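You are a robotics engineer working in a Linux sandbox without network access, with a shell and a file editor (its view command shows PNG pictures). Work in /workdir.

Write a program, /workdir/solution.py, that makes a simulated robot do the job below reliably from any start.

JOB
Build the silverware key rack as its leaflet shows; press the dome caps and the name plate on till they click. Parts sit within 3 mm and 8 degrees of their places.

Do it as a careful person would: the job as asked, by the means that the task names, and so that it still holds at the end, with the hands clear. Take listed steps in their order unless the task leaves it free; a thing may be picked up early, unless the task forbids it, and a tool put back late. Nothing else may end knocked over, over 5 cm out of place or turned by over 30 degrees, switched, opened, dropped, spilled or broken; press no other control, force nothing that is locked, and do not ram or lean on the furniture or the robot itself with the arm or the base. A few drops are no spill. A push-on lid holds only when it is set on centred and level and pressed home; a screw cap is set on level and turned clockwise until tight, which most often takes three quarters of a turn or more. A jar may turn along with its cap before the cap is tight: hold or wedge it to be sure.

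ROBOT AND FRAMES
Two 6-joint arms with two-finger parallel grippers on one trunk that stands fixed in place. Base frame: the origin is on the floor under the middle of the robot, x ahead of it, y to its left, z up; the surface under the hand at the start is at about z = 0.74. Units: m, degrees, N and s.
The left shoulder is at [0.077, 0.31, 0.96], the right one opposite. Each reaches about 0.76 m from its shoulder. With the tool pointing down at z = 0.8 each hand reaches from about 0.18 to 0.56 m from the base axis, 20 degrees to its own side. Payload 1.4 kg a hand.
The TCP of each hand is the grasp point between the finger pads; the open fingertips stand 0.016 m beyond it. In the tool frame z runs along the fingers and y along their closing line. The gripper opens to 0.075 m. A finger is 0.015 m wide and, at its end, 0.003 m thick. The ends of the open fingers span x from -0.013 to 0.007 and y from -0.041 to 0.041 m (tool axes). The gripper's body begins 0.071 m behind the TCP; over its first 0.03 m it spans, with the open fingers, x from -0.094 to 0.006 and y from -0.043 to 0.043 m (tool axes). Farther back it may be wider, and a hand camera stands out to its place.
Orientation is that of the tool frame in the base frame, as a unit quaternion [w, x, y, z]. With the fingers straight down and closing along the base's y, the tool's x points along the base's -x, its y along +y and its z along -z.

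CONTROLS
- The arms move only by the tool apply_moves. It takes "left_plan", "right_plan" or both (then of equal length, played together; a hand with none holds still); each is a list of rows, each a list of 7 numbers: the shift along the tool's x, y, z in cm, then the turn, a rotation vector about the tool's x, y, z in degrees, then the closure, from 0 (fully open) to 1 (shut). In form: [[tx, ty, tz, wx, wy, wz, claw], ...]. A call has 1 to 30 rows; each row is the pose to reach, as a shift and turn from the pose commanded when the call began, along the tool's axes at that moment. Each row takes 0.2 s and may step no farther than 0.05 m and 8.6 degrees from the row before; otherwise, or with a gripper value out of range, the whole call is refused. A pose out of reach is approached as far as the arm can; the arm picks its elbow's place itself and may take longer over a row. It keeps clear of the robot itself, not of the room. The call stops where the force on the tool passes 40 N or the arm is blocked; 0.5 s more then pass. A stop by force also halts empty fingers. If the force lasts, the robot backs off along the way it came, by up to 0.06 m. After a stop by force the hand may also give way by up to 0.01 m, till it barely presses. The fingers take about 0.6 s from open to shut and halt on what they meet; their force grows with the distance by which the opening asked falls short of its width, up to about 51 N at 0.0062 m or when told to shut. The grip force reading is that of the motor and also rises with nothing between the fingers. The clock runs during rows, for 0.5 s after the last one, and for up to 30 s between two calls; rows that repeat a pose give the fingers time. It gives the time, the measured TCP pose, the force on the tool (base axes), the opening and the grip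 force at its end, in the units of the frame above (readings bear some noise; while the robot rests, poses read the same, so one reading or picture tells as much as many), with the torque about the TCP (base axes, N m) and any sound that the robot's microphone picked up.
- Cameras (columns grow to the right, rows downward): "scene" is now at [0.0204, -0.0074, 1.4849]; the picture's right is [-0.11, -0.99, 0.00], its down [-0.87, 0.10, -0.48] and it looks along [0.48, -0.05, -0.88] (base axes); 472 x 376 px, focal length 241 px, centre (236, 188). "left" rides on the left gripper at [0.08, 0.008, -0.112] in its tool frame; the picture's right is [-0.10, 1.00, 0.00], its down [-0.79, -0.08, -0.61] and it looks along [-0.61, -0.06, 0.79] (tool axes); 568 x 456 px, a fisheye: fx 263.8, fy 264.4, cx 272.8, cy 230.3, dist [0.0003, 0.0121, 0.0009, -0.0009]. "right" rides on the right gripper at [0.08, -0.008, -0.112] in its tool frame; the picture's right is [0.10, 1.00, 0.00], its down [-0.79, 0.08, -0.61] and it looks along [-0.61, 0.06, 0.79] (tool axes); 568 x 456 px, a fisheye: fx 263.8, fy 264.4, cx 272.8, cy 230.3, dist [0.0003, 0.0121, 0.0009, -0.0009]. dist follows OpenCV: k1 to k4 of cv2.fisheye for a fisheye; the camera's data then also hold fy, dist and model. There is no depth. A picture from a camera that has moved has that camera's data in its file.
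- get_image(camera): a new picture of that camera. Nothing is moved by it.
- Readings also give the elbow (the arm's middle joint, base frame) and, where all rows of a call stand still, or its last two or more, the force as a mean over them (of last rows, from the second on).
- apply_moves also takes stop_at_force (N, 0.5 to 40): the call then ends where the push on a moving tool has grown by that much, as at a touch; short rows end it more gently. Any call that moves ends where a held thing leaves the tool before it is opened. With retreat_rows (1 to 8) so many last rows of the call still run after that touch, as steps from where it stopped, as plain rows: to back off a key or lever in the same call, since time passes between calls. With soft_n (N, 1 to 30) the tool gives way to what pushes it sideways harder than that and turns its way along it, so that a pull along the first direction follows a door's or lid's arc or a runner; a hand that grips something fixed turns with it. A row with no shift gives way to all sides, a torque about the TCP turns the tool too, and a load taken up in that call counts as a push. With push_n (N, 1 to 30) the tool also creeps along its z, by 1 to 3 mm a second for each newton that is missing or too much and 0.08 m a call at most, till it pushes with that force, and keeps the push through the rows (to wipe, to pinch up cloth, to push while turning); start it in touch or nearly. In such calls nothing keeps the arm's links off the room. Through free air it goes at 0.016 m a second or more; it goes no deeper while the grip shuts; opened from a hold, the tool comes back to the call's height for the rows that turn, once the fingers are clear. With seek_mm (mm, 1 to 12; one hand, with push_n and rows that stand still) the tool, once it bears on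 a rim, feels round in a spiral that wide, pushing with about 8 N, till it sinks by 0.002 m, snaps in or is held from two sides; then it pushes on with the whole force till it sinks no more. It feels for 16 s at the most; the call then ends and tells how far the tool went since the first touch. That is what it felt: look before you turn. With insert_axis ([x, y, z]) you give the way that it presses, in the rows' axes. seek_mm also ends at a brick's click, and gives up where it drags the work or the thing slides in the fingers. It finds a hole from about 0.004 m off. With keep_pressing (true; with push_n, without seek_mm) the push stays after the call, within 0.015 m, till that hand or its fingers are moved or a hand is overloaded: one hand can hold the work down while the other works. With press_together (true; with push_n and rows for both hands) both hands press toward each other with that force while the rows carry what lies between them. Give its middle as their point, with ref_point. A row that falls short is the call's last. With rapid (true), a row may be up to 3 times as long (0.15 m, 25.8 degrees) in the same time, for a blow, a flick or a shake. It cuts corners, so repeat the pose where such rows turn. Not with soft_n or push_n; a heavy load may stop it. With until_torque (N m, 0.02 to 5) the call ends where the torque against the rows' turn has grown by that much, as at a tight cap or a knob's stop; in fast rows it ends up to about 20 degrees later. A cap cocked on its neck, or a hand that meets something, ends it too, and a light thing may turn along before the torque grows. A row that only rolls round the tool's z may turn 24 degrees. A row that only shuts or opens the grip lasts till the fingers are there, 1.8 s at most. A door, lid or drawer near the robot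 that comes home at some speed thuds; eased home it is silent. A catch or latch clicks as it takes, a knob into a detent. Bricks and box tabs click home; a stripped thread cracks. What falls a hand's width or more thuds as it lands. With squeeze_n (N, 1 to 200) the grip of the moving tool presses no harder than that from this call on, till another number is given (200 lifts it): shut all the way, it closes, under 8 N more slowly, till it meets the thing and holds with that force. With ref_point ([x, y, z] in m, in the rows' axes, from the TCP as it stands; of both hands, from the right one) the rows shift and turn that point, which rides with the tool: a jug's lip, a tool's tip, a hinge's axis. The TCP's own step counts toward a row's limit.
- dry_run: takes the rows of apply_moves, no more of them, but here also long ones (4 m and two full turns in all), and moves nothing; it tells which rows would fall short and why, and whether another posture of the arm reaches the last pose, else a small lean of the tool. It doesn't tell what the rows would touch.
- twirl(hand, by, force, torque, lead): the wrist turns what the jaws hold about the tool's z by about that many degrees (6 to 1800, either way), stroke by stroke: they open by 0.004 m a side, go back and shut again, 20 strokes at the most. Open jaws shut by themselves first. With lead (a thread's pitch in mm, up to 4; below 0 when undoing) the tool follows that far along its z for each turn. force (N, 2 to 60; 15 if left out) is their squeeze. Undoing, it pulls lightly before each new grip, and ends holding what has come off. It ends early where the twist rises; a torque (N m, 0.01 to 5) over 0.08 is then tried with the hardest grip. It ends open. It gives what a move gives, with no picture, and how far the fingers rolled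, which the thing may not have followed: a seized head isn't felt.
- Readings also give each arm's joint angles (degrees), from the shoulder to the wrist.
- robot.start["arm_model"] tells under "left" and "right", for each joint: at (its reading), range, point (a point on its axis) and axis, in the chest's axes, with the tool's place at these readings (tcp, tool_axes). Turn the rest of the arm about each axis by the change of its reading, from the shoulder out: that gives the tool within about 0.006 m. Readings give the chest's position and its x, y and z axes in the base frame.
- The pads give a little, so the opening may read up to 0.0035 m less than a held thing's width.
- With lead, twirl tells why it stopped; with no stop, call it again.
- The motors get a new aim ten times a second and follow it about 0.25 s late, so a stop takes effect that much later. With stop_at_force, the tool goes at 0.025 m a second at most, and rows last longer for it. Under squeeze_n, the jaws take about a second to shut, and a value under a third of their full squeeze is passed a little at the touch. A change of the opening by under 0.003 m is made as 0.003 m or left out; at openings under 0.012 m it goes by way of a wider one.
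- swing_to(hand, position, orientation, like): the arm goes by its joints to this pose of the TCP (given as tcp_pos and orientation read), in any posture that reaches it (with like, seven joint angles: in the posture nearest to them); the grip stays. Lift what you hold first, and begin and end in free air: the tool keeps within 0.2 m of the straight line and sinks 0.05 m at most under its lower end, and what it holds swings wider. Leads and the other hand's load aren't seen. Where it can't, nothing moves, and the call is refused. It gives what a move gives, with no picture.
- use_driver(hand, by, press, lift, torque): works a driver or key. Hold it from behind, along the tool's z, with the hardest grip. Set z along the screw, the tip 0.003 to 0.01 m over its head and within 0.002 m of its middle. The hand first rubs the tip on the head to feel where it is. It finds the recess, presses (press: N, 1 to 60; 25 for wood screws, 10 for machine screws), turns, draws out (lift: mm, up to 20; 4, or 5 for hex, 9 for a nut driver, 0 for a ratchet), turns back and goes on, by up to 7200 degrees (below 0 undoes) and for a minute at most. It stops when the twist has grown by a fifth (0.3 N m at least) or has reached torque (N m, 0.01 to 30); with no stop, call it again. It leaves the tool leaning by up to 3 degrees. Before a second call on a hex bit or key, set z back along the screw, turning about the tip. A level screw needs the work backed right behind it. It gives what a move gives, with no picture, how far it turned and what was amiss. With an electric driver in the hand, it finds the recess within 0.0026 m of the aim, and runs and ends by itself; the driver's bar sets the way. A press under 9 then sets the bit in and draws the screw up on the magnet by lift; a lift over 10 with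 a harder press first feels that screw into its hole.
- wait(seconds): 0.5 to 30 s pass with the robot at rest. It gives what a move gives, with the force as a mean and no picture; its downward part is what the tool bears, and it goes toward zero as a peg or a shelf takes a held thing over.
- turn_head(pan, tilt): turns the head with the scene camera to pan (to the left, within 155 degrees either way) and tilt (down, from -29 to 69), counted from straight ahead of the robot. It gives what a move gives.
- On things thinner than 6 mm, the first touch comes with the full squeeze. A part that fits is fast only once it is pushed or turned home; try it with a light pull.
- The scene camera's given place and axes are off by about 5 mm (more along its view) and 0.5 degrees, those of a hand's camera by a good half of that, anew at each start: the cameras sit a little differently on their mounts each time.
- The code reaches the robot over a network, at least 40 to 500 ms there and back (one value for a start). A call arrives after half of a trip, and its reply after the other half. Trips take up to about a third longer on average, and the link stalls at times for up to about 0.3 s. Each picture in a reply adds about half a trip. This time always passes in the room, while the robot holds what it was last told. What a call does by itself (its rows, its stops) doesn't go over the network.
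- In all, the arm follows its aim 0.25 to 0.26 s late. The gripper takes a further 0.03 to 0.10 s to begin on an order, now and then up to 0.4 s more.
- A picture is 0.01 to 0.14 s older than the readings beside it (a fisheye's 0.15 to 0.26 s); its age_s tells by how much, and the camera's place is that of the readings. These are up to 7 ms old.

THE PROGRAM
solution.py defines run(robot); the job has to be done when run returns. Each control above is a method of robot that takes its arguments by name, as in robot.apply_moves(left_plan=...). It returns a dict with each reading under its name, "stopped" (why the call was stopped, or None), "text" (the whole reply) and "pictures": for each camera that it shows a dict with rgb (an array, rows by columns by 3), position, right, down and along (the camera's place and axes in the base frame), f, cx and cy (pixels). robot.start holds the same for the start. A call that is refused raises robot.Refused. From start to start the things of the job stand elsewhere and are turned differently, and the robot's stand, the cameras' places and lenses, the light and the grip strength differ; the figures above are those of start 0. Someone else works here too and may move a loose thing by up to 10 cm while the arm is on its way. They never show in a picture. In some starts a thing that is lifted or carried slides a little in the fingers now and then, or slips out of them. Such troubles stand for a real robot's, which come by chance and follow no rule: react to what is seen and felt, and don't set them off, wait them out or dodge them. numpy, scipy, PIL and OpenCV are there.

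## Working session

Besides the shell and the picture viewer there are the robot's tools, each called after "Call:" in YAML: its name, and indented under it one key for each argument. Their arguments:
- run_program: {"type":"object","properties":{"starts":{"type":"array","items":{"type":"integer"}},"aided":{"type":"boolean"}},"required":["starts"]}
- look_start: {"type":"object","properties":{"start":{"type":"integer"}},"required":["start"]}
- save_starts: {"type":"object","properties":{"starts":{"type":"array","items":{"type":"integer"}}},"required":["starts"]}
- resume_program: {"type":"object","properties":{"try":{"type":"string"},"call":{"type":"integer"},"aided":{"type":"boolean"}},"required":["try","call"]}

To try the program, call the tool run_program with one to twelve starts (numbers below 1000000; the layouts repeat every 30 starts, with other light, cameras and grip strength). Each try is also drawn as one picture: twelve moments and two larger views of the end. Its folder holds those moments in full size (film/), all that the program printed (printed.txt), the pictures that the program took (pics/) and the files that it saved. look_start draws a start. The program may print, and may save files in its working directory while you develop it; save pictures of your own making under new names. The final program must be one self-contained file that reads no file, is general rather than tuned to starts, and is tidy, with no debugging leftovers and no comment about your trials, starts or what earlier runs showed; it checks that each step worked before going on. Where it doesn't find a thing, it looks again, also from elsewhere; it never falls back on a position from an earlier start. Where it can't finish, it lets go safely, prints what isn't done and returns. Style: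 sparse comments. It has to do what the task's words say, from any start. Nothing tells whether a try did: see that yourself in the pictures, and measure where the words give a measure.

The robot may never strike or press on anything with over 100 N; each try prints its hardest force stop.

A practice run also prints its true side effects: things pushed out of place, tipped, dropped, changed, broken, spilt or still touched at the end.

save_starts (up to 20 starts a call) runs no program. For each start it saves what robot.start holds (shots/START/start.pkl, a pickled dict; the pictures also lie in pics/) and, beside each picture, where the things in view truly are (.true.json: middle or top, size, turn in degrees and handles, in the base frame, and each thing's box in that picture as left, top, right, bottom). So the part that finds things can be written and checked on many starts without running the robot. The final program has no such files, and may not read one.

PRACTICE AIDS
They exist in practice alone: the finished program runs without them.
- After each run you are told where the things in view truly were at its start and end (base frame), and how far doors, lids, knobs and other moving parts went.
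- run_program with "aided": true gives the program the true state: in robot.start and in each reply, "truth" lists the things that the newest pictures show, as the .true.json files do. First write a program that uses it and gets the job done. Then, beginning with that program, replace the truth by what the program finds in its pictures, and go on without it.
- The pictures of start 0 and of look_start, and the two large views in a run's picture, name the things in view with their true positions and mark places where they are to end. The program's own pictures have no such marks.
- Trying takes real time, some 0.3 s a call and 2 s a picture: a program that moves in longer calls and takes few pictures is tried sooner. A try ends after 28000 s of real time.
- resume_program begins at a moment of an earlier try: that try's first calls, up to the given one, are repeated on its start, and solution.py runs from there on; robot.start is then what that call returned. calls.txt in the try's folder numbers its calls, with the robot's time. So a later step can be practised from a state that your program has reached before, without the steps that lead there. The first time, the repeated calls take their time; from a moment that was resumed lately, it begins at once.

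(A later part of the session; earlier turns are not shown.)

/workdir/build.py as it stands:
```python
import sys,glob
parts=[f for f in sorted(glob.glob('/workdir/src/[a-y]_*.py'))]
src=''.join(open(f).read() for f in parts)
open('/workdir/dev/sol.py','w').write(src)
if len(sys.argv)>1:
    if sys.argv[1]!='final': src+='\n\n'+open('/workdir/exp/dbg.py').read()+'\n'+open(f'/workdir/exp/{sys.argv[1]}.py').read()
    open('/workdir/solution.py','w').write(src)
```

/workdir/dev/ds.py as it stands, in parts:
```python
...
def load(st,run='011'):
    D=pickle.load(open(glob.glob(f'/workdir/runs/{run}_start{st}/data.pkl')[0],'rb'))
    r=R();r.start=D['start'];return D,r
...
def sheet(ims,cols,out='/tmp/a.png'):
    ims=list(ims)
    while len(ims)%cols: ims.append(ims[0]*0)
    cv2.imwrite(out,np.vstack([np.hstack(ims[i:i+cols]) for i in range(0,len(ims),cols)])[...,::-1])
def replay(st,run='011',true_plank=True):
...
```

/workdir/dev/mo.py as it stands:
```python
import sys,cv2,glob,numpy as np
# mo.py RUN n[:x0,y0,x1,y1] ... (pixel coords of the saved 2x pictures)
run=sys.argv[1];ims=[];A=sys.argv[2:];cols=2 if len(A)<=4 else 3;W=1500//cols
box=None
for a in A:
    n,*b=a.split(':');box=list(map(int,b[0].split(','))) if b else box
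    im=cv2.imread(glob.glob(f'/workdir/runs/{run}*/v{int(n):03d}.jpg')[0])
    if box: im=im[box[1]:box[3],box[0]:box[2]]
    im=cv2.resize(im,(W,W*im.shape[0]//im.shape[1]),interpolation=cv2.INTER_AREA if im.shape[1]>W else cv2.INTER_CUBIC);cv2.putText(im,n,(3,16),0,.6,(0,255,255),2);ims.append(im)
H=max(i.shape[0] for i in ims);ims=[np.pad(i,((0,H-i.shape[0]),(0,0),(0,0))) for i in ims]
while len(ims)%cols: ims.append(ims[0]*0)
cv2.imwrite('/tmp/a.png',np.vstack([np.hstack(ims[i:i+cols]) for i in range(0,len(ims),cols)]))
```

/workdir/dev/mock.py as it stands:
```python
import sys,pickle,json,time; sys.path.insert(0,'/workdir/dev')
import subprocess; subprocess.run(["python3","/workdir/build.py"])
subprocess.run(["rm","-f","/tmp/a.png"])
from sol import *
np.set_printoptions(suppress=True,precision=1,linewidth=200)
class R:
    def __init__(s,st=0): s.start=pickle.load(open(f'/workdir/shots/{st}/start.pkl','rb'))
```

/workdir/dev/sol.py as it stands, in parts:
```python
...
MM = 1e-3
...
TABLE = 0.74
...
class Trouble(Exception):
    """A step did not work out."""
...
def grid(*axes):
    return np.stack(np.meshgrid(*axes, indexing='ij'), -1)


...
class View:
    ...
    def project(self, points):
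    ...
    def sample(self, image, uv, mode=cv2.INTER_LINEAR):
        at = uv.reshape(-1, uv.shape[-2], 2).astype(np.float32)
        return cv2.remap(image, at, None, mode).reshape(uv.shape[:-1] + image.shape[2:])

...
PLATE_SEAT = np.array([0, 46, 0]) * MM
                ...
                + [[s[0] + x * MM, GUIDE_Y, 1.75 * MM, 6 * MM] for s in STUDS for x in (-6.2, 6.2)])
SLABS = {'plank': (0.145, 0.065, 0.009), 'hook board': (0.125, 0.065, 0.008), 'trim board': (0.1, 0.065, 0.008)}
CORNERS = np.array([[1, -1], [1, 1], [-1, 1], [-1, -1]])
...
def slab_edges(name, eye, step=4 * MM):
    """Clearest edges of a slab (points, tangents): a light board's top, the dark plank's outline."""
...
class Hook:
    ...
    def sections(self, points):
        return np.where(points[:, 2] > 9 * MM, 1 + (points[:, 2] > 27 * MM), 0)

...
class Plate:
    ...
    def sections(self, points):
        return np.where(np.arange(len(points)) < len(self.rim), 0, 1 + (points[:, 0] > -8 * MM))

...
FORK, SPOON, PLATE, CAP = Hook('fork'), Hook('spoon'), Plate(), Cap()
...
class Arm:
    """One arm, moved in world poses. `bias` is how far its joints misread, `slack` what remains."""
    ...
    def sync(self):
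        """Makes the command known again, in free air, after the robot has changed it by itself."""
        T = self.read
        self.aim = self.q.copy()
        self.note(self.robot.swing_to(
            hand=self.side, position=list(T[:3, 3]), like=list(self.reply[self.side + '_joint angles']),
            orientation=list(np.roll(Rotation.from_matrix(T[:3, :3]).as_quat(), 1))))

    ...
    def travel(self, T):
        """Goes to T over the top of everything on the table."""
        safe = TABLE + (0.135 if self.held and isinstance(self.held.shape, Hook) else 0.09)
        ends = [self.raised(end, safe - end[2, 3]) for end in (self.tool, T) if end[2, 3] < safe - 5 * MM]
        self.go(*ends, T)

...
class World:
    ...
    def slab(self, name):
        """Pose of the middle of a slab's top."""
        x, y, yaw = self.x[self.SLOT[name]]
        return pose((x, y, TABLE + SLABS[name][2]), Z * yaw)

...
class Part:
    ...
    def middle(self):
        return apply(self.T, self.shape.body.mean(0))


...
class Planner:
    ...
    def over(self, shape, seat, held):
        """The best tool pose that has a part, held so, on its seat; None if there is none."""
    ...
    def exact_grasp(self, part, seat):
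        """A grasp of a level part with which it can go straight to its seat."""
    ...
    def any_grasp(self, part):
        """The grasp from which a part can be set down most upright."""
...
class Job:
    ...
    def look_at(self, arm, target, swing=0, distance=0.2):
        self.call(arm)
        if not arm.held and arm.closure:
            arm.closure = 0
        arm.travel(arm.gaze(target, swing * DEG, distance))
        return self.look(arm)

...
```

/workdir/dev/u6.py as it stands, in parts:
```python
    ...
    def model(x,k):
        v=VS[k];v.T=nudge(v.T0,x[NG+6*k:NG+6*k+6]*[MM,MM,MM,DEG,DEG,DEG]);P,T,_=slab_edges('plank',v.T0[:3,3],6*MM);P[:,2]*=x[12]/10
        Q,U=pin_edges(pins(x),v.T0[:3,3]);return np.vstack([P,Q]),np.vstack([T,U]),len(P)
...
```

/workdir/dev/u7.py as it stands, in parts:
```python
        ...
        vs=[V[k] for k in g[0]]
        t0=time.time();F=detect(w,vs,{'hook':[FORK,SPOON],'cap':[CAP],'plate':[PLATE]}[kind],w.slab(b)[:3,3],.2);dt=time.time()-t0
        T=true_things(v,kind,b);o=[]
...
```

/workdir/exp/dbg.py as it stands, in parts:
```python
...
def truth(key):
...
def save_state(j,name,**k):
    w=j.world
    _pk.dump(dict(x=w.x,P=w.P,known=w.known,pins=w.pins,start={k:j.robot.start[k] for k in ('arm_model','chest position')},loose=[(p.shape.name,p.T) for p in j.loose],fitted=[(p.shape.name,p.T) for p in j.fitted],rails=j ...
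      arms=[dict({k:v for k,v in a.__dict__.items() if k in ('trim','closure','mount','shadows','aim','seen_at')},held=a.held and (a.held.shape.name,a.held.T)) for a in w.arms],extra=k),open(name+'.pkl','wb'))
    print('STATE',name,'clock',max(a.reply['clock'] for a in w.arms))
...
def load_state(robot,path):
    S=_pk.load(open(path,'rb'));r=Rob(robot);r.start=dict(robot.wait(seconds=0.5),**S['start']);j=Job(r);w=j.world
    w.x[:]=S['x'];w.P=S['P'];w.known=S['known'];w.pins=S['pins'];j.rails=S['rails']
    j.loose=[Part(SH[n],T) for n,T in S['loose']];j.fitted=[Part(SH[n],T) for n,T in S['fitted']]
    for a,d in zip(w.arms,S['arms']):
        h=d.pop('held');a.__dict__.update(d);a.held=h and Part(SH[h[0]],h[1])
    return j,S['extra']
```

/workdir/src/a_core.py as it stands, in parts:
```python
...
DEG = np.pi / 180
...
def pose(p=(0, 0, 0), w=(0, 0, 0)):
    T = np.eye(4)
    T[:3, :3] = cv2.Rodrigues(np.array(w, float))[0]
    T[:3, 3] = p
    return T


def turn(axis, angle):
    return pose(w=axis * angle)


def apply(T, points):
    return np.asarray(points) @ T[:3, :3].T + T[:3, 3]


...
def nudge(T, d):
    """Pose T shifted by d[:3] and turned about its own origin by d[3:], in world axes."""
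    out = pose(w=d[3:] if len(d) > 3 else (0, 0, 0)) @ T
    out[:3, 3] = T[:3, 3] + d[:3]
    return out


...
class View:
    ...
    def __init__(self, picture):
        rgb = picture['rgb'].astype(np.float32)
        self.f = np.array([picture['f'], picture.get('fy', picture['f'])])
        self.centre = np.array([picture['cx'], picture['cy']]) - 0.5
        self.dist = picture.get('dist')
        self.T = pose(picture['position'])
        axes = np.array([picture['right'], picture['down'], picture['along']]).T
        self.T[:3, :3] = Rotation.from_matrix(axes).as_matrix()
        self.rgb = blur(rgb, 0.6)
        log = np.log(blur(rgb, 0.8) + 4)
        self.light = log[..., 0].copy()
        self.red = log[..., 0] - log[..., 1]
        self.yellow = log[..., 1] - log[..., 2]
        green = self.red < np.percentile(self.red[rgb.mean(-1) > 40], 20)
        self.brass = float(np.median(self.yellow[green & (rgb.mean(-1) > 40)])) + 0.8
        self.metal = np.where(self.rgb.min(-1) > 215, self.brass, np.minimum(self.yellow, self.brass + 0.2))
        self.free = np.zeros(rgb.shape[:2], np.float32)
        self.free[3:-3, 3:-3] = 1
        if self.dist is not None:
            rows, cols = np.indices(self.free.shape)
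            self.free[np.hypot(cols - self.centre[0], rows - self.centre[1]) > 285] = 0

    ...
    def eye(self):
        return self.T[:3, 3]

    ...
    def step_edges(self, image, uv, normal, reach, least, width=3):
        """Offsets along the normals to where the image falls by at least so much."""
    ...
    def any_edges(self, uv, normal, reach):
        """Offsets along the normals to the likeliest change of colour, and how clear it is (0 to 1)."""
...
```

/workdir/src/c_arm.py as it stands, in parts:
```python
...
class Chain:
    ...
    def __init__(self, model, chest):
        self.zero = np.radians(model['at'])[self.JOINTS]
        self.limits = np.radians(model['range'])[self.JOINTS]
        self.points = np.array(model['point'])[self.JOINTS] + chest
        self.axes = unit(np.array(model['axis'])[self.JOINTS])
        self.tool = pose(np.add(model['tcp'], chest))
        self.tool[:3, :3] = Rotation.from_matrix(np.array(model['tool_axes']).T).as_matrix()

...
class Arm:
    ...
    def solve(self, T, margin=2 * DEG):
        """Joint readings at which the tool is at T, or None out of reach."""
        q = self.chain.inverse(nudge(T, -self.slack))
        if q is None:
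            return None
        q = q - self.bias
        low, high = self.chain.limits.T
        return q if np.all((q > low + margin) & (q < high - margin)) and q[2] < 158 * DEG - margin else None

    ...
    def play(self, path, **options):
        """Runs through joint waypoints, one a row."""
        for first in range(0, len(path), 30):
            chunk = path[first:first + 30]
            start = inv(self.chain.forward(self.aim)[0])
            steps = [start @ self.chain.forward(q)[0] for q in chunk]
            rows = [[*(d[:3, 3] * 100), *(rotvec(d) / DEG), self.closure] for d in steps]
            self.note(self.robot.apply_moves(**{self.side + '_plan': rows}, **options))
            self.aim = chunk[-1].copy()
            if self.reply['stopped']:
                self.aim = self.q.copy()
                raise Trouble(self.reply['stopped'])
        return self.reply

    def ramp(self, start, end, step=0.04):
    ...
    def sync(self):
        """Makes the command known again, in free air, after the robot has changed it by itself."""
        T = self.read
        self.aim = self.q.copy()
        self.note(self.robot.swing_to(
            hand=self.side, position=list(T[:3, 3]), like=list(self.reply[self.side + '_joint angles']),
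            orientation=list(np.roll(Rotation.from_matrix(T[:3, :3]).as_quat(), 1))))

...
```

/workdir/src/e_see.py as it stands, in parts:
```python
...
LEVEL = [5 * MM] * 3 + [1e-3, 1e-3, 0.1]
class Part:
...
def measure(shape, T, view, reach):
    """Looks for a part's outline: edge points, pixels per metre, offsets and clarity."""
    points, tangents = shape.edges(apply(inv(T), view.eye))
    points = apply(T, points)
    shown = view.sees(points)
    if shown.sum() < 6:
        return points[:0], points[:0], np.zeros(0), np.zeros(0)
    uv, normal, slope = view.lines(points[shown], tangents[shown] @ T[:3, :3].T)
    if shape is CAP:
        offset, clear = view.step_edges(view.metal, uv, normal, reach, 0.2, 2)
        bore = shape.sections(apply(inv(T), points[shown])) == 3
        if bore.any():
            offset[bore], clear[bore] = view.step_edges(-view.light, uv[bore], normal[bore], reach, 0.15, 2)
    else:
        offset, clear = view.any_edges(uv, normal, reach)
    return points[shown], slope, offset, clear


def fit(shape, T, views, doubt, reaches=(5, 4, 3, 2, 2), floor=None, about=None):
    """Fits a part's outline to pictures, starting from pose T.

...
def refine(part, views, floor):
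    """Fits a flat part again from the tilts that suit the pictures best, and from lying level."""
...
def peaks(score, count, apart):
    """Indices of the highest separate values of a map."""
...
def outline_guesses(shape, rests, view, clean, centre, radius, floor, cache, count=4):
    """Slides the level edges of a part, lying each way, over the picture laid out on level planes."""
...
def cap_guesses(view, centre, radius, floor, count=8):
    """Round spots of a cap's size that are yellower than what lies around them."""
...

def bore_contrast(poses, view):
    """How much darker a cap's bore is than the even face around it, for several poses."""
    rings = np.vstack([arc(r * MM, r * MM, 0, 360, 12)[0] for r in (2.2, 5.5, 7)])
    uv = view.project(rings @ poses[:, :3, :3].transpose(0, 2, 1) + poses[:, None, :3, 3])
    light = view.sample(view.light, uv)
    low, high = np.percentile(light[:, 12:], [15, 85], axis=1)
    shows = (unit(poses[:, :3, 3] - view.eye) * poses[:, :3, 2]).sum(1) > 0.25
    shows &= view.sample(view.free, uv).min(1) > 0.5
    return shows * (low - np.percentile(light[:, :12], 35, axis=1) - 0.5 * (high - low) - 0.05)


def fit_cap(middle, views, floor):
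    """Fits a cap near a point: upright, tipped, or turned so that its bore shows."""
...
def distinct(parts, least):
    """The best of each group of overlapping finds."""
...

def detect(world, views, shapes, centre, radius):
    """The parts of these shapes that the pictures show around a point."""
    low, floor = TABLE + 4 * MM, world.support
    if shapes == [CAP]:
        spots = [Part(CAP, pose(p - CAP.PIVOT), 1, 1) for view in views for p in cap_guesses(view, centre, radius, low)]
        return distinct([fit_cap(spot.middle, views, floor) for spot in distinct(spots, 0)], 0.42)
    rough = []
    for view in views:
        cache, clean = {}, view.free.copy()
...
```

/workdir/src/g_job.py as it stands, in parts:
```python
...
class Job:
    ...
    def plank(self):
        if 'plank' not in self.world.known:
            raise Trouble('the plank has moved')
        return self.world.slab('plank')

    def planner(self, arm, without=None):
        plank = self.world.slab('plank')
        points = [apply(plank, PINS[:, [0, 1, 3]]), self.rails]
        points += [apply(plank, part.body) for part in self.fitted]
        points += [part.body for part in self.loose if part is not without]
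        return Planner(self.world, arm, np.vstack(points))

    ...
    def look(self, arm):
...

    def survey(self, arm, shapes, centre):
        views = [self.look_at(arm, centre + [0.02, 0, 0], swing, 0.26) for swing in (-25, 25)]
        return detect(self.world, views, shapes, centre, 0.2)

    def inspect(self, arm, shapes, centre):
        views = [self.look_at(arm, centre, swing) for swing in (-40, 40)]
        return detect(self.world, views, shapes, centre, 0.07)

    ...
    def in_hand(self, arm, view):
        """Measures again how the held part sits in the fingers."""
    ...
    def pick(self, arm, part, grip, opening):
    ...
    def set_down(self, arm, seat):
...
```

View /tmp/a.png

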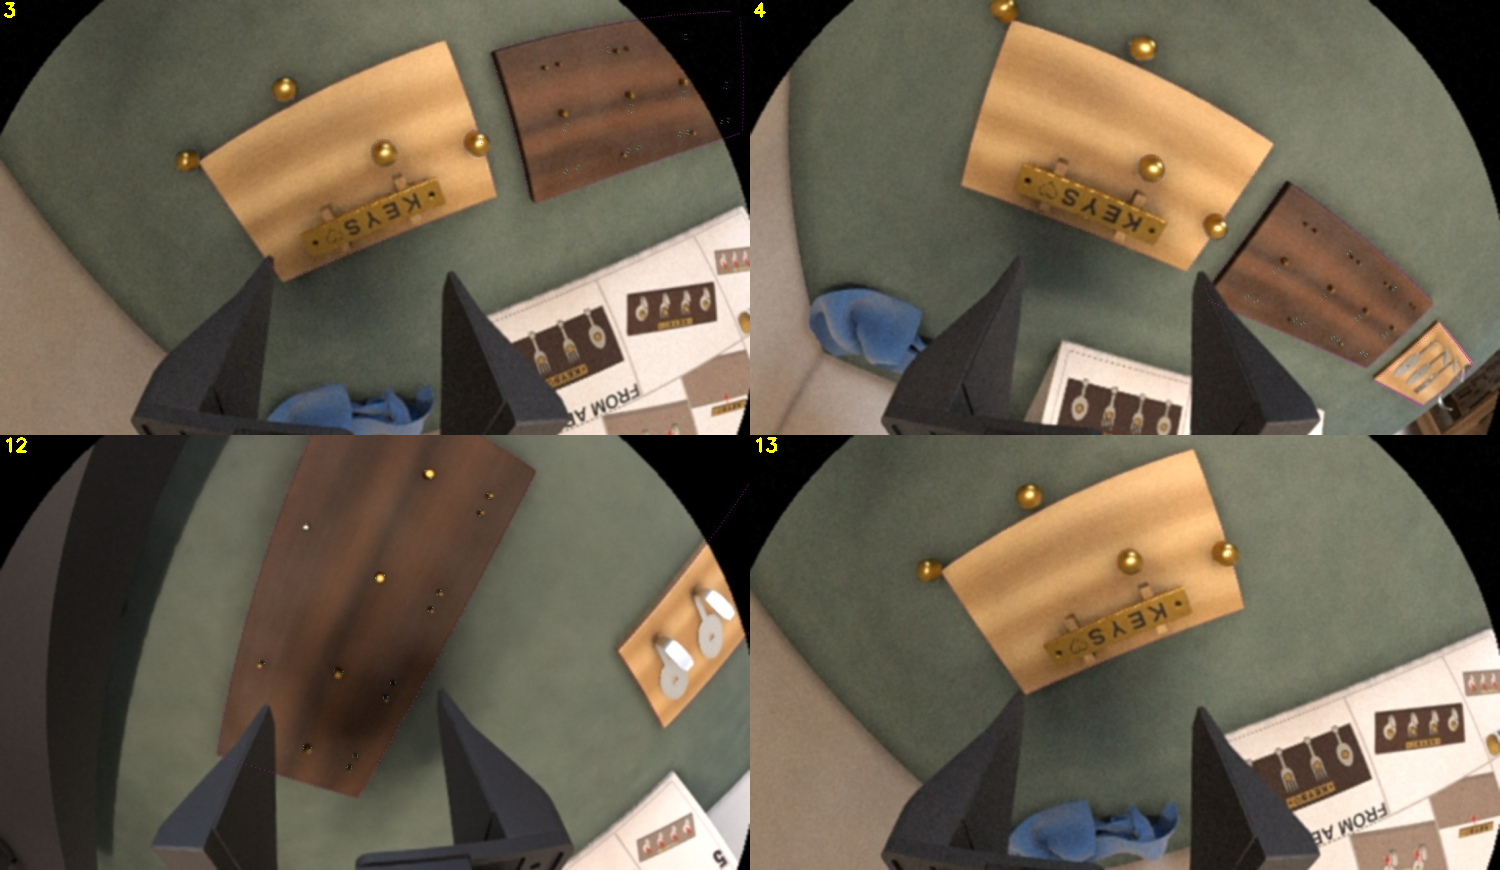

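```bash
cd /workdir/dev && cat > u8.py <<'E'
from ds import *
ims=[]
for st,idx in [(41,0),(48,1),(49,3),(53,5),(57,3),(59,1),(59,5),(52,4)]:
    V=[]
    for w,v in replay(st):
        if v.arm.side!='right' or v.d['tag']=='plank': continue
        V.append(v)
        if len(V)-1==idx:
            c=w.slab('trim board')[:3,3];span=np.arange(-.12,.12,MM)
            uv=v.project(grid(c[0]+span,c[1]+span,[TABLE+.022])[:,:,0])
            a=np.clip(v.sample(v.rgb,uv),0,255);y=v.sample(v.metal,uv)-v.brass+.8;r=v.sample(v.red,uv)
            g=lambda x:np.dstack([np.clip(x,0,1)*255]*3)
            ims.append(np.vstack([a,g(y),g((y-r+np.percentile(r,10)))]).astype(np.uint8))
sheet(ims,8)
E
python3 u8.py
```

```text
(no output)
```

View /tmp/a.png

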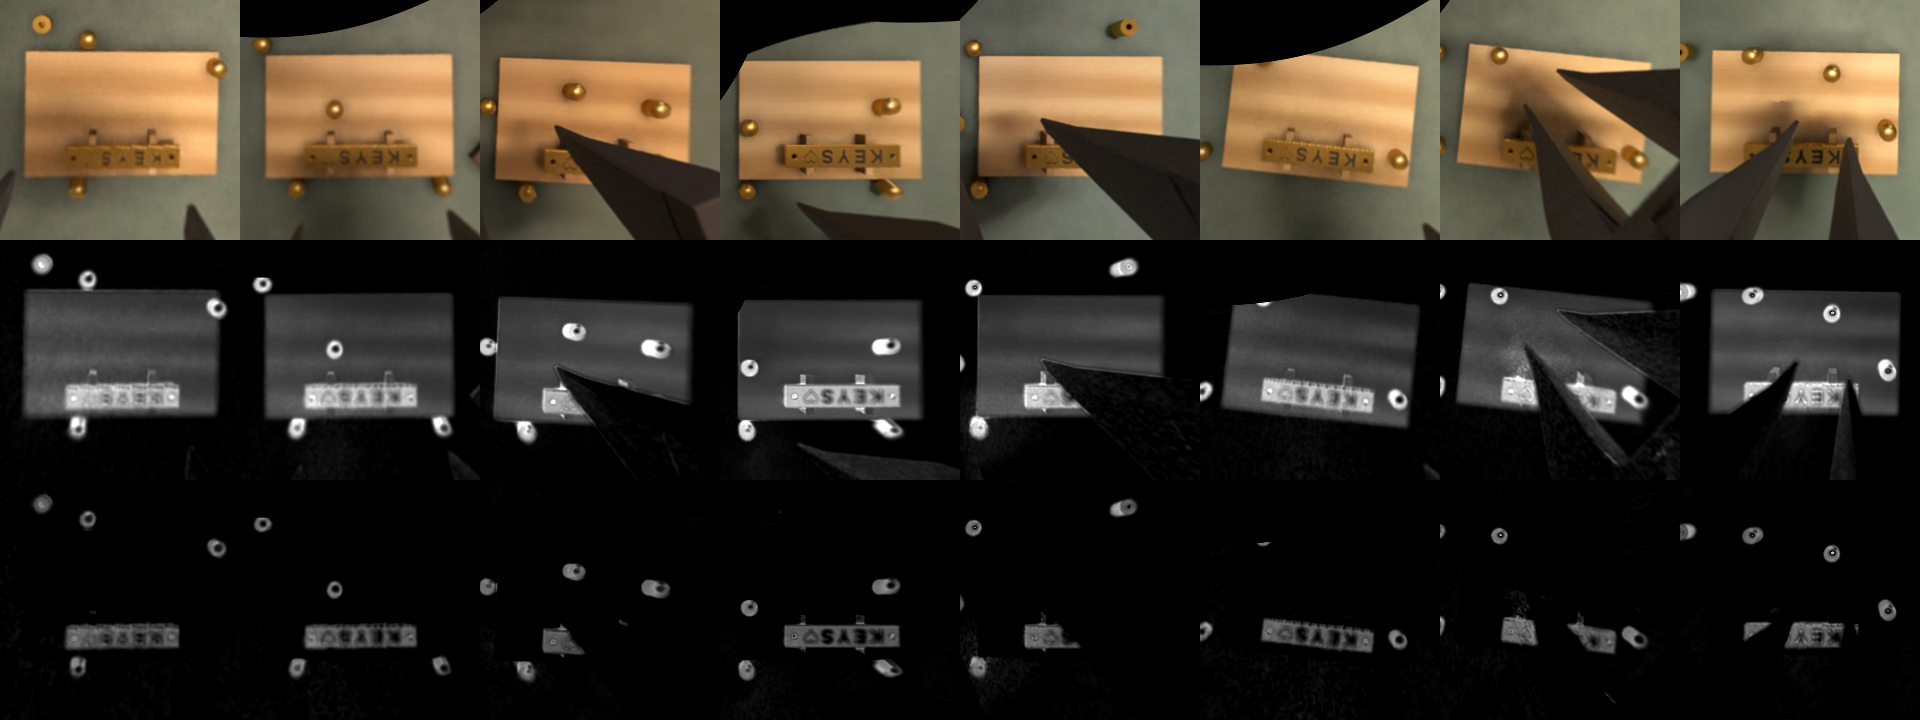

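```bash
cd /workdir && python3 - <<'E'
import re
p='src/a_core.py';s=open(p).read()
s=s.replace("""        green = self.red < np.percentile(self.red[rgb.mean(-1) > 40], 20)
        self.brass = float(np.median(self.yellow[green & (rgb.mean(-1) > 40)])) + 0.8
        self.metal = np.where(self.rgb.min(-1) > 215, self.brass, np.minimum(self.yellow, self.brass + 0.2))
""","""        lit = rgb.mean(-1) > 40
        green = lit & (self.red < np.percentile(self.red[lit], 20))
        yellow, red = self.yellow - np.median(self.yellow[green]), self.red - np.median(self.red[green])
        self.metal = np.where(self.rgb.min(-1) > 215, 0.8, np.minimum(yellow, 1))
        self.brass = np.clip(yellow - 0.75 * red, 0, 0.45)
""")
open(p,'w').write(s)
p='src/e_see.py';s=open(p).read()
s=s.replace("""    else:
        offset, clear = view.any_edges(uv, normal, reach)
    return""","""    else:
        offset, clear = view.any_edges(uv, normal, reach)
        rim = shape.sections(apply(inv(T), points))[shown] == 0
        if shape is PLATE and rim.any():
            offset[rim], clear[rim] = view.step_edges(view.brass, uv[rim], normal[rim], reach, 0.12, 2)
    return""")
s=s.replace('''def bore_contrast(''','''def plate_guesses(view, centre, radius):
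    """Strips of brass of the plate's size, at the heights at which it may lie."""
    cell = 2 * MM
    span = np.arange(-radius - 0.06, radius + 0.06, cell)
    spots = grid(centre[0] + span, centre[1] + span, [TABLE + 0.014])[:, :, 0]
    uv = view.project(spots)
    brass = view.sample(view.brass, uv) * view.sample(view.free, uv)
    offsets = grid(*[np.arange(-36, 37) * cell] * 2)
    yaws, scores = np.arange(0, 180, 3) * DEG, []
    for yaw in yaws:
        out = (np.abs(offsets @ turn(Z, yaw)[:2, :2]) - [56 * MM, 11 * MM]).max(-1)
        body, rim = out < 0, (out > 2 * MM) & (out < 10 * MM)
        scores.append(cv2.filter2D(brass, -1, np.float32(body / body.sum() - rim / rim.sum())))
    best = np.max(scores, axis=0)
    return [pose(spots[at] + (view.eye - spots[at]) * lift / (view.eye[2] - spots[at][2]),
                 Z * (yaws[np.argmax([score[at] for score in scores])] + spin)) @ pose(-PLATE.PIVOT)
            for at in peaks(best, 2, 30) if best[at] > 0.1 for lift in (-8 * MM, 2 * MM, 12 * MM) for spin in (0, np.pi)]


def bore_contrast(''')
i=s.index('def detect(')
s=s[:i]+'''def detect_caps(world, views, centre, radius):
    spots = [Part(CAP, pose(p - CAP.PIVOT), 1, 1)
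             for view in views for p in cap_guesses(view, centre, radius, TABLE + 4 * MM)]
    return distinct([fit_cap(spot.middle, views, world.support) for spot in distinct(spots, 0)], 0.42)


def detect_plate(world, views, centre, radius):
    found = []
    for view in views:
        for T in plate_guesses(view, centre, radius):
            found.append(fit(PLATE, fit(PLATE, T, [view], LEVEL).T, views, LEVEL))
    return [refine(part, views, None) for part in distinct(found, 0.3)[:1]]


def detect_hooks(world, views, centre, radius):
    rough, floor = [], world.support
    for view in views:
        cache, clean = {}, view.free.copy()
        for name in world.known:
            T = world.slab(name)
            outline = view.project(apply(T, slab_edges(name, apply(inv(T), view.eye))[0]))
            cv2.polylines(clean, [np.int32(outline.round())], True, 0, 5)
        for shape in (FORK, SPOON):
            for rests in shape.rests():
                for T in outline_guesses(shape, rests, view, clean, centre, radius, TABLE + 4 * MM, cache):
                    ray = view.eye - apply(T, shape.PIVOT)
                    rough += [fit(shape, nudge(T, ray * lift / ray[2]), [view], (6 * MM, 0.12), floor=floor)
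                              for lift in (4 * MM, -4 * MM)]
    found = []
    for shape in (FORK, SPOON):
        for part in distinct([part for part in rough if part.shape is shape], 0.2)[:8]:
            found.append(refine(fit(shape, part.T, views, (5 * MM, 0.1), floor=floor), views, floor))
    return distinct(found, 0.4)


def detect(world, views, shape, centre, radius):
    """The parts that the pictures show around a point: caps, the plate, or hooks of both kinds."""
    finder = detect_caps if shape is CAP else detect_plate if shape is PLATE else detect_hooks
    return finder(world, views, centre, radius)
'''
open(p,'w').write(s)
p='dev/u7.py';s=open(p).read()
s=s.replace("{'hook':[FORK,SPOON],'cap':[CAP],'plate':[PLATE]}[kind]","{'hook':FORK,'cap':CAP,'plate':PLATE}[kind]")
open(p,'w').write(s)
E
grep -n "brass\b" src/*.py | grep -v "^src/e_see.py.*brass =" ; python3 build.py && cd dev && python3 u7.py plate 2
```

```text
src/a_core.py:113:        self.brass = np.clip(yellow - 0.75 * red, 0, 0.45)
src/e_see.py:39:            offset[rim], clear[rim] = view.step_edges(view.brass, uv[rim], normal[rim], reach, 0.12, 2)
src/e_see.py:174:    score = cv2.filter2D(np.minimum(brass, 0.5) * view.sample(view.free, uv), -1,
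src/e_see.py:180:    """Strips of brass of the plate's size, at the heights at which it may lie."""
src/e_see.py:191:        scores.append(cv2.filter2D(brass, -1, np.float32(body / body.sum() - rim / rim.sum())))
34 1 0.67 (1.0s)
34 3 0.64 BAD plate t0 [-0.  -4.7  0.4  0.   0.9] (0.8s)
34 5 0.62 BAD plate t0 [-2.  -2.9  4.   0.   0.6] (0.8s)
36 1 0.67 (0.9s)
36 3 0.53 BAD plate t0 [-0.3  5.5 -0.4  0.   0.3] (0.8s)
36 5 0.56 (0.8s)
38 1 0.53 (0.9s)
38 3 0.70 (0.7s)
38 5 (0.6s)
41 1 0.57 MISS name  t0 (0.9s)
41 3 0.62 BAD plate t0 [-0.6 -3.5  1.8  0.   0.1] (0.8s)
41 5 0.69 (0.9s)
48 1 0.51 (0.9s)
48 3 0.78 (0.8s)
48 5 0.75 (0.9s)
49 1 0.61 (0.9s)
49 3 MISS name  t0 FALSE plate 0.67 (0.9s)
49 5 0.66 (0.9s)
52 1 0.62 (0.9s)
52 3 0.69 BAD plate t0 [-3.  -1.5  4.7  3.4 -2. ] (0.8s)
52 5 0.66 BAD plate t0 [0.5 2.5 6.4 0.  0.3] (0.9s)
53 1 0.64 (0.9s)
53 3 0.55 BAD plate t0 [ 4.9  0.5 -0.8  0.   0.2] (0.9s)
53 5 0.70 (0.9s)
57 1 0.75 (0.9s)
57 3 0.72 (0.8s)
57 5 0.74 (0.7s)
59 1 0.58 (0.9s)
59 3 0.77 BAD plate t0 [-0.4  7.   2.7  3.1  1.3] (0.7s)
59 5 0.60 BAD plate t0 [-2.  -5.2  1.2  0.  -0.2] (0.8s)
```

```bash
cd /workdir && sed -i 's/def survey(self, arm, shapes, centre)/def survey(self, arm, shape, centre)/; s/def inspect(self, arm, shapes, centre)/def inspect(self, arm, shape, centre)/; s/views, shapes, centre/views, shape, centre/' src/g_job.py && cat > exp/e2.py <<'E'
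def run(robot):
    j,_=load_state(robot,'/workdir/runs/014_start0/s1.pkl');w=j.world
    arm=j.right;seat=pose(PLATE_SEAT)
    j.loose=[p for p in j.loose if p.middle[0]<.65]
    part=j.survey(arm,PLATE,w.slab('trim board')[:3,3])[0]
    for k in range(3):
        part=j.inspect(arm,PLATE,part.middle)[0];truth('plate')
        pl=j.planner(arm);g=pl.exact_grasp(part,j.plank@seat);print('exact',g is not None)
        j.pick(arm,part,*(g or pl.any_grasp(part)))
        if g: break
        part=Part(PLATE,pose(j.set_down(arm,j.plank@seat)))
    T=j.planner(arm).over(PLATE,j.plank@pose(PLATE_SEAT+Z*.02),arm.held.T);arm.travel(T);j.in_hand(arm,j.look(arm));truth("plate");save_state(j,"s2")
E
python3 build.py e2
```

```text
(no output)
```

Call:
resume_program:
  try: "014_start0"
  call: 58
  aided: true

```text
start 0: the program ran to its end; ended at 208 s after 29 calls; force stops 0; side effects: none; picture: runs/015_start0/film.png
truly, at the start (base frame, m): key rack plank middle [0.527, -0.075, 0.749], turned -90.0 degrees; spoon hook middle [0.539, 0.217, 0.769], turned -92.0 degrees; fork hook middle [0.536, 0.371, 0.769], turned 104.0 degrees; fork hook middle [0.545, 0.277, 0.769], turned -92.0 degrees; spoon hook middle [0.537, 0.157, 0.769], turned -92.0 degrees; dome cap middle [0.438, -0.457, 0.75], turned -162.0 degrees; dome cap middle [0.524, -0.255, 0.755], turned 72.0 degrees; dome cap middle [0.432, -0.364, 0.747], turned -75.0 degrees; dome cap middle [0.505, -0.322, 0.755], turned -134.0 degrees; name plate middle [0.545, -0.35, 0.762], turned -90.0 degrees; trim board middle [0.51, -0.35, 0.75], turned -90.0 degrees; hook board middle [0.544, 0.247, 0.744], turned -92.0 degrees
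truly, at the end (base frame, m): key rack plank middle [0.29, 0.015, 0.749], turned 101.0 degrees; spoon hook middle [0.539, 0.217, 0.769], turned -92.0 degrees; fork hook middle [0.536, 0.371, 0.769], turned 104.0 degrees; fork hook middle [0.545, 0.277, 0.769], turned -92.0 degrees; spoon hook middle [0.537, 0.157, 0.769], turned -92.0 degrees; dome cap middle [0.438, -0.457, 0.75], turned -162.0 degrees; dome cap middle [0.524, -0.255, 0.755], turned 72.0 degrees; dome cap middle [0.432, -0.364, 0.747], turned -75.0 degrees; dome cap middle [0.505, -0.322, 0.755], turned -134.0 degrees; name plate middle [0.545, -0.35, 0.762], turned -90.0 degrees; trim board middle [0.51, -0.35, 0.75], turned -90.0 degrees; blue cloth middle [0.804, -0.502, 0.757], its own corners [[0.789, -0.376, 0.742], [0.81, -0.481, 0.741], [0.901, -0.616, 0.748], [0.737, -0.472, 0.741]], 28% lying open; key rack leaflet middle [0.799, -0.105, 0.873], turned -89.0 degrees; hook board middle [0.544, 0.247, 0.744], turned -92.0 degrees
[v1 r t159] {'t': '156/160'} tcp [ 518.3 -358.1  897.8] open 74.8
[v2 r t162] {'t': '156/160', 'p': '20/20'} tcp [ 520.9 -350.4  887.9] open 74.8
  detect [('plate', [537.0, -356.0, 761.0], 0, 0.7)]
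[v3 r t166] {'t': '83/128'} tcp [ 546.3 -371.1  848.5] open 74.8
[v4 r t168] {'t': '133/138'} tcp [ 548.2 -360.2  847.4] open 74.8
  detect [('plate', [538.0, -358.0, 763.0], 0, 0.47)]
exact True
> pick right
[v5 r t174] {'t': '132/136'} tcp [ 529.2 -362.1  820.4] open 39.8
[v6 r t187] {'t': '117/124'} tcp [ 524.5 -352.5  793.5] open 39.8
[v7 r t204] {'t': '122/126'} tcp [ 526.7 -355.9  785.9] open 0.0
[v8 r t205] {'t': '123/127'} tcp [ 527.6 -357.8  785.4] open 0.0
  held: pad at [ -2.3 -10.7  26.7] up [  5.9  -3.1 -56.9] match 0.50
[v9 r t208] {'t': '122/127'} tcp [ 527.  -358.7  785.6] open 0.0
  held: pad at [ -1.3 -10.6  26.7] up [  6.   -2.1 -56.9] match 0.55
STATE s2 clock 207.7
```

```bash
cd /workdir && tail -32 runs/015_start0/calls.txt | tr '\n' ';'; python3 dev/mo.py 015 3 4 5 6 7 8
```

```text
56 145.8 s apply_moves;57 148.4 s apply_moves;58 148.6 s get_image;59 149.7 s wait;60 154.3 s apply_moves;61 158.8 s apply_moves;62 158.8 s get_image;63 161.6 s apply_moves;64 161.7 s get_image;65 165.9 s apply_moves;66 166.1 s get_image;67 167.6 s apply_moves;68 167.7 s get_image;69 170.0 s apply_moves;70 174.3 s apply_moves;71 174.4 s get_image;72 175.9 s apply_moves;73 179.7 s apply_moves;74 183.5 s apply_moves;75 187.3 s apply_moves;76 187.4 s get_image;77 191.3 s apply_moves;78 195.1 s apply_moves;79 198.9 s apply_moves;80 202.6 s apply_moves;81 203.9 s apply_moves;82 204.1 s get_image;83 205.2 s apply_moves;84 205.3 s get_image;85 206.5 s apply_moves;86 207.7 s apply_moves;87 207.8 s get_image;
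```

View /tmp/a.png

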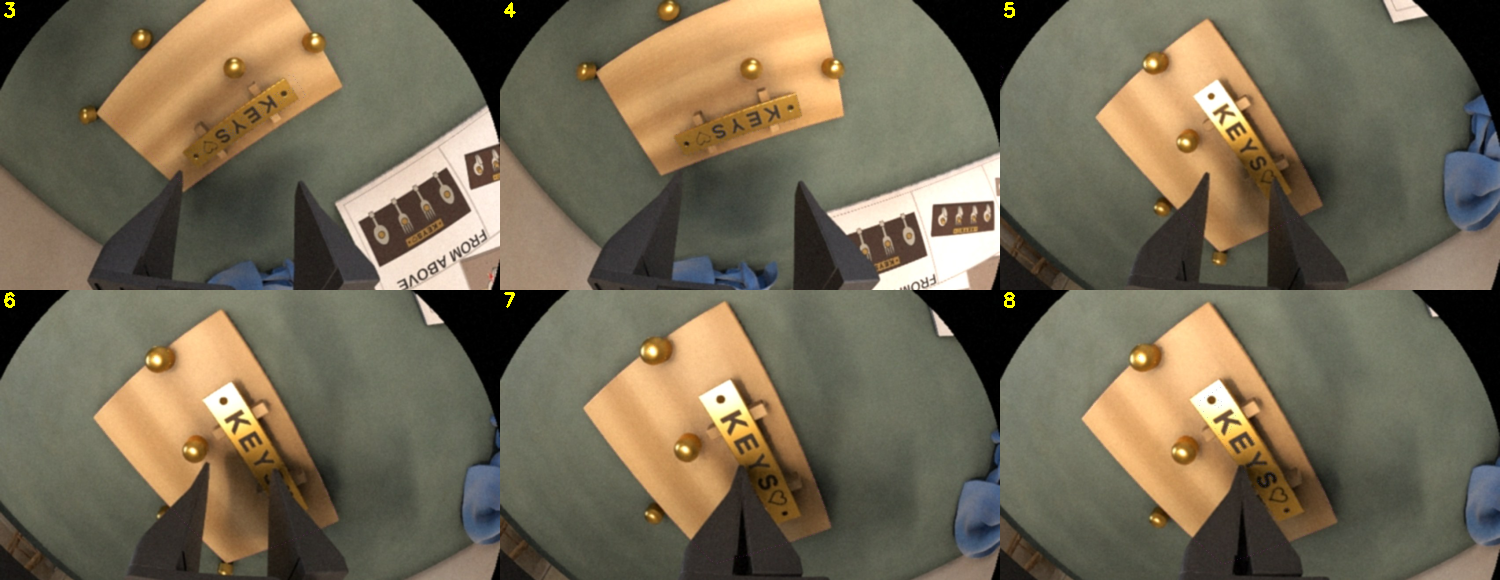

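```bash
cd /workdir && ls runs/015_start0 | head -30; cat > exp/e3.py <<'E'
def run(robot):
    j,_=load_state(robot,'/workdir/runs/014_start0/s1.pkl');w=j.world
    arm=j.right
    _p=Arm.play
    def p(self,path,**k):
        r=_p(self,path,**k);print(len(path),'aim',self.aim/DEG,'q',self.q/DEG,r['text'][:300].split('\n')[0]);return r
    Arm.play=p
    c=np.array([.537,-.356,.761])
    j.look_at(arm,w.slab('trim board')[:3,3]+[.02,0,0],25,.26)
    j.look_at(arm,c,-40);print(arm.reply['text'])
    j.look_at(arm,c,40)
E
python3 build.py e3
```

```text
calls.txt
film
film.png
pics
printed.txt
s2.pkl
solution.py
v001.jpg
v001.pkl
v002.jpg
v002.pkl
v003.jpg
v003.pkl
v004.jpg
v004.pkl
v005.jpg
v005.pkl
v006.jpg
v006.pkl
v007.jpg
v007.pkl
v008.jpg
v008.pkl
v009.jpg
v009.pkl
```

Call:
resume_program:
  try: "014_start0"
  call: 58

```text
start 0: the program ran to its end; ended at 164 s after 8 calls; force stops 0; side effects: none; picture: runs/016_start0/film.png
truly, at the start (base frame, m): key rack plank middle [0.527, -0.075, 0.749], turned -90.0 degrees; spoon hook middle [0.539, 0.217, 0.769], turned -92.0 degrees; fork hook middle [0.536, 0.371, 0.769], turned 104.0 degrees; fork hook middle [0.545, 0.277, 0.769], turned -92.0 degrees; spoon hook middle [0.537, 0.157, 0.769], turned -92.0 degrees; dome cap middle [0.438, -0.457, 0.75], turned -162.0 degrees; dome cap middle [0.524, -0.255, 0.755], turned 72.0 degrees; dome cap middle [0.432, -0.364, 0.747], turned -75.0 degrees; dome cap middle [0.505, -0.322, 0.755], turned -134.0 degrees; name plate middle [0.545, -0.35, 0.762], turned -90.0 degrees; trim board middle [0.51, -0.35, 0.75], turned -90.0 degrees; hook board middle [0.544, 0.247, 0.744], turned -92.0 degrees
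truly, at the end (base frame, m): key rack plank middle [0.29, 0.015, 0.749], turned 101.0 degrees; spoon hook middle [0.539, 0.217, 0.769], turned -92.0 degrees; fork hook middle [0.536, 0.371, 0.769], turned 104.0 degrees; fork hook middle [0.545, 0.277, 0.769], turned -92.0 degrees; spoon hook middle [0.537, 0.157, 0.769], turned -92.0 degrees; dome cap middle [0.438, -0.457, 0.75], turned -162.0 degrees; dome cap middle [0.524, -0.255, 0.755], turned 72.0 degrees; dome cap middle [0.432, -0.364, 0.747], turned -75.0 degrees; dome cap middle [0.505, -0.322, 0.755], turned -134.0 degrees; name plate middle [0.545, -0.35, 0.762], turned -90.0 degrees; trim board middle [0.51, -0.35, 0.75], turned -90.0 degrees; blue cloth middle [0.804, -0.502, 0.757], its own corners [[0.789, -0.376, 0.742], [0.81, -0.481, 0.741], [0.901, -0.616, 0.748], [0.737, -0.472, 0.741]], 28% lying open; key rack leaflet middle [0.799, -0.105, 0.873], turned -89.0 degrees; hook board middle [0.544, 0.247, 0.744], turned -92.0 degrees
20 aim [-34.9  -4.2 103.2  74.5  83.4 -33.3] q [-34.5  -4.2 103.8  73.3  84.3 -32.4] clock: 154.3
18 aim [ -3.3  53.3  47.4  73.2  89.7 -22.9] q [ -3.4  52.8  45.9  74.   89.7 -22.7] clock: 158.6
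[v1 r t159] {'t': '156/160', 'p': '17/19'} tcp [ 518.9 -350.8  897.6] open 74.8
13 aim [-10.7  65.9  34.3  73.4  89.5  34.6] q [-10.1  66.9  28.7  76.7  89.7  33.6] clock: 162.0
[v2 r t162] {'t': '125/129'} tcp [ 550.  -364.8  854.3] open 74.8
clock: 162.0
left_tcp_pos: [0.2584, 0.4448, 0.9975]
left_orientation: [0.079, -0.014, 0.997, -0.007]
left_wrist_force: [-3.1, -2.8, -2.5]
left_mean force: [-2.97, -2.6, -2.69]
left_moment: [0.08, -0.04, 0.07]
left_grip_width: 0.0746
left_gripper_force: 0.0
left_joint angles: [-34.4, -4.2, 0.0, 103.7, 73.3, 84.4, -32.4]
left_elbow: [0.06, 0.3, 1.2231]
right_tcp_pos: [0.5652, -0.3645, 0.857]
right_orientation: [0.066, 0.371, 0.926, 0.016]
right_wrist_force: [1.2, -0.5, 2.2]
right_mean force: [0.28, 0.21, 1.73]
right_moment: [0.01, 0.03, 0.06]
right_grip_width: 0.0748
right_gripper_force: 0.2
right_joint angles: [-10.1, 66.7, 0.0, 28.8, 76.6, 89.9, 33.6]
right_elbow: [0.319, -0.3461, 1.0639]
right joints allow a turn about the tool's z of: [80.0, -10.0]
chest position: [-0.0, -0.0001, 0.96]
chest axes: [[1.0, 0.0, 0.0], [0.0, 1.0, 0.0], [0.0, 0.0, 1.0]]
head pan, tilt: [0.0, 55.0]
14 aim [ -1.3  67.4  31.   74.7  90.9 -35.1] q [-7.7 73.9 15.4 82.7 90.1 15.2] clock: 163.7
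[v3 r t164] {'t': '132/137'} tcp [ 549.2 -358.2  848.1] open 74.8
```

```bash
cd /workdir && cat > exp/e3.py <<'E'
def run(robot):
    j,_=load_state(robot,'/workdir/runs/014_start0/s1.pkl');w=j.world
    arm=j.right
    _p=Arm.play
    def p(self,path,**k):
        r=_p(self,path,**k);print(len(path),'aim',self.aim/DEG,'q',self.q/DEG,[l for l in r['text'].split('\n') if not l.startswith(('left_','right_','chest','head'))],[k for k in r if not k.startswith(('left_','right_'))]);return r
    Arm.play=p
    c=np.array([.537,-.356,.761])
    for k in range(2):
        j.look_at(arm,w.slab('trim board')[:3,3]+[.02,0,0],25,.26)
        j.look_at(arm,c,-40)
        j.look_at(arm,c,40)
        arm.sync();print(arm.reply['text'][-400:])
E
python3 build.py e3
```

```text
(no output)
```

Call:
resume_program:
  try: "014_start0"
  call: 58

```text
start 0: the program ran to its end; ended at 175 s after 16 calls; force stops 0; side effects: none; picture: runs/017_start0/film.png
truly, at the start (base frame, m): key rack plank middle [0.527, -0.075, 0.749], turned -90.0 degrees; spoon hook middle [0.539, 0.217, 0.769], turned -92.0 degrees; fork hook middle [0.536, 0.371, 0.769], turned 104.0 degrees; fork hook middle [0.545, 0.277, 0.769], turned -92.0 degrees; spoon hook middle [0.537, 0.157, 0.769], turned -92.0 degrees; dome cap middle [0.438, -0.457, 0.75], turned -162.0 degrees; dome cap middle [0.524, -0.255, 0.755], turned 72.0 degrees; dome cap middle [0.432, -0.364, 0.747], turned -75.0 degrees; dome cap middle [0.505, -0.322, 0.755], turned -134.0 degrees; name plate middle [0.545, -0.35, 0.762], turned -90.0 degrees; trim board middle [0.51, -0.35, 0.75], turned -90.0 degrees; hook board middle [0.544, 0.247, 0.744], turned -92.0 degrees
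truly, at the end (base frame, m): key rack plank middle [0.29, 0.015, 0.749], turned 101.0 degrees; spoon hook middle [0.539, 0.217, 0.769], turned -92.0 degrees; fork hook middle [0.536, 0.371, 0.769], turned 104.0 degrees; fork hook middle [0.545, 0.277, 0.769], turned -92.0 degrees; spoon hook middle [0.537, 0.157, 0.769], turned -92.0 degrees; dome cap middle [0.438, -0.457, 0.75], turned -162.0 degrees; dome cap middle [0.524, -0.255, 0.755], turned 72.0 degrees; dome cap middle [0.432, -0.364, 0.747], turned -75.0 degrees; dome cap middle [0.505, -0.322, 0.755], turned -134.0 degrees; name plate middle [0.545, -0.35, 0.762], turned -90.0 degrees; trim board middle [0.51, -0.35, 0.75], turned -90.0 degrees; blue cloth middle [0.804, -0.502, 0.757], its own corners [[0.789, -0.376, 0.742], [0.81, -0.481, 0.741], [0.901, -0.616, 0.748], [0.737, -0.472, 0.741]], 28% lying open; key rack leaflet middle [0.799, -0.105, 0.873], turned -89.0 degrees; hook board middle [0.544, 0.247, 0.744], turned -92.0 degrees
8.3 72.  19.2 81.  90.  17.7] ['clock: 163.7', "right hand out of reach, approached as far as the arm can: row 4 (row 4: the arm can't take that pose from this posture; short by 0.003 m and 7.0 degrees)", "right joints allow a turn about the tool's z of: [100.0, 0.0]"] ['stopped', 'text', 'clock', 'right hand out of reach, approached as far as the arm can', "right joints allow a turn about the tool's z of", 'chest position', 'chest axes', 'head pan, tilt', 'pictures']
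[v3 r t164] {'t': '134/139'} tcp [ 547.7 -360.   847.8] open 74.8
857]
right_orientation: [0.073, 0.223, 0.972, 0.006]
right_wrist_force: [-2.8, 0.6, -0.4]
right_moment: [0.0, -0.06, 0.05]
right_grip_width: 0.0748
right_gripper_force: 0.1
right_joint angles: [-8.3, 72.4, 0.0, 17.3, 81.8, 90.0, 17.5]
right_elbow: [0.3291, -0.339, 1.04]
chest position: [-0.0, -0.0001, 0.96]
chest axes: [[1.0, 0.0, 0.0], [0.0, 1.0, 0.0], [0.0, 0.0, 1.0]]
head pan, tilt: [0.0, 55.0]
11 aim [ -3.9  56.5  41.4  75.1  90.8 -22.8] q [ -4.3  58.6  40.1  76.   90.2 -22.2] ['clock: 167.5', "right joints allow a turn about the tool's z of: [140.0, -90.0]"] ['stopped', 'text', 'clock', "right joints allow a turn about the tool's z of", 'chest position', 'chest axes', 'head pan, tilt', 'pictures']
[v4 r t168] {'p': '17/17', 't': '154/159'} tcp [ 525.6 -360.2  876.1] open 74.8
12 aim [-10.6  65.1  35.8  72.8  89.6  34.7] q [-10.3  64.2  35.   73.6  90.2  34.4] ['clock: 170.8', "right joints allow a turn about the tool's z of: [80.0, -160.0]"] ['stopped', 'text', 'clock', "right joints allow a turn about the tool's z of", 'chest position', 'chest axes', 'head pan, tilt', 'pictures']
[v5 r t171] {'t': '124/129'} tcp [ 547.2 -368.9  850.4] open 74.8
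14 aim [ -1.1  65.8  34.4  73.2  90.7 -35. ] q [ -1.4  67.2  34.3  73.5  90.2 -34.5] ['clock: 174.4', "right joints allow a turn about the tool's z of: [160.0, -80.0]"] ['stopped', 'text', 'clock', "right joints allow a turn about the tool's z of", 'chest position', 'chest axes', 'head pan, tilt', 'pictures']
[v6 r t174] {'p': '22/24', 't': '123/128'} tcp [ 546.6 -343.8  826.6] open 74.8

right_orientation: [0.04, -0.285, 0.958, -0.015]
right_wrist_force: [-0.1, 0.5, 0.2]
right_moment: [0.01, 0.02, -0.02]
right_grip_width: 0.0748
right_gripper_force: 0.1
right_joint angles: [-1.5, 67.4, 0.0, 34.1, 73.6, 90.2, -34.5]
right_elbow: [0.3241, -0.3072, 1.062]
chest position: [-0.0, -0.0001, 0.96]
chest axes: [[1.0, 0.0, 0.0], [0.0, 1.0, 0.0], [0.0, 0.0, 1.0]]
head pan, tilt: [0.0, 55.0]
```

```bash
cd /workdir && python3 - <<'E'
p='src/c_arm.py';s=open(p).read()
s=s.replace("""            if self.reply['stopped']:
                self.aim = self.q.copy()
                raise Trouble(self.reply['stopped'])
        return self.reply
""","""            cut = self.reply['stopped'] or 'out of reach' in self.reply['text'] and 'a pose was out of reach'
            if cut:
                self.sync()
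                raise Trouble(cut)
        return self.reply
""")
s=s.replace('''"""Makes the command known again, in free air, after the robot has changed it by itself."""''','''"""Makes the command known again after the robot has changed it by itself."""''')
s=s.replace("return q if np.all((q > low + margin) & (q < high - margin)) and q[2] < 158 * DEG - margin else None","return q if np.all((q > low + margin) & (q < high - margin)) else None")
s=s.replace("""        self.points = np.array(model['point'])""","""        self.limits[2] = 24 * DEG, 158 * DEG
        self.points = np.array(model['point'])""")
open(p,'w').write(s)
p='exp/e2.py';s=open(p).read()
s=s.replace("arm=j.right;","j.right.sync();arm=j.right;")
open(p,'w').write(s)
E
python3 -c "
import pickle;S=pickle.load(open('runs/014_start0/s1.pkl','rb'));print(S['start']['arm_model']['right']['range'])"; python3 build.py e2
```

```text
[[-148.0, 173.0], [-88.0, 118.0], [0.0, 0.0], [2.0, 175.0], [-88.0, 88.0], [2.0, 178.0], [-118.0, 118.0]]
```

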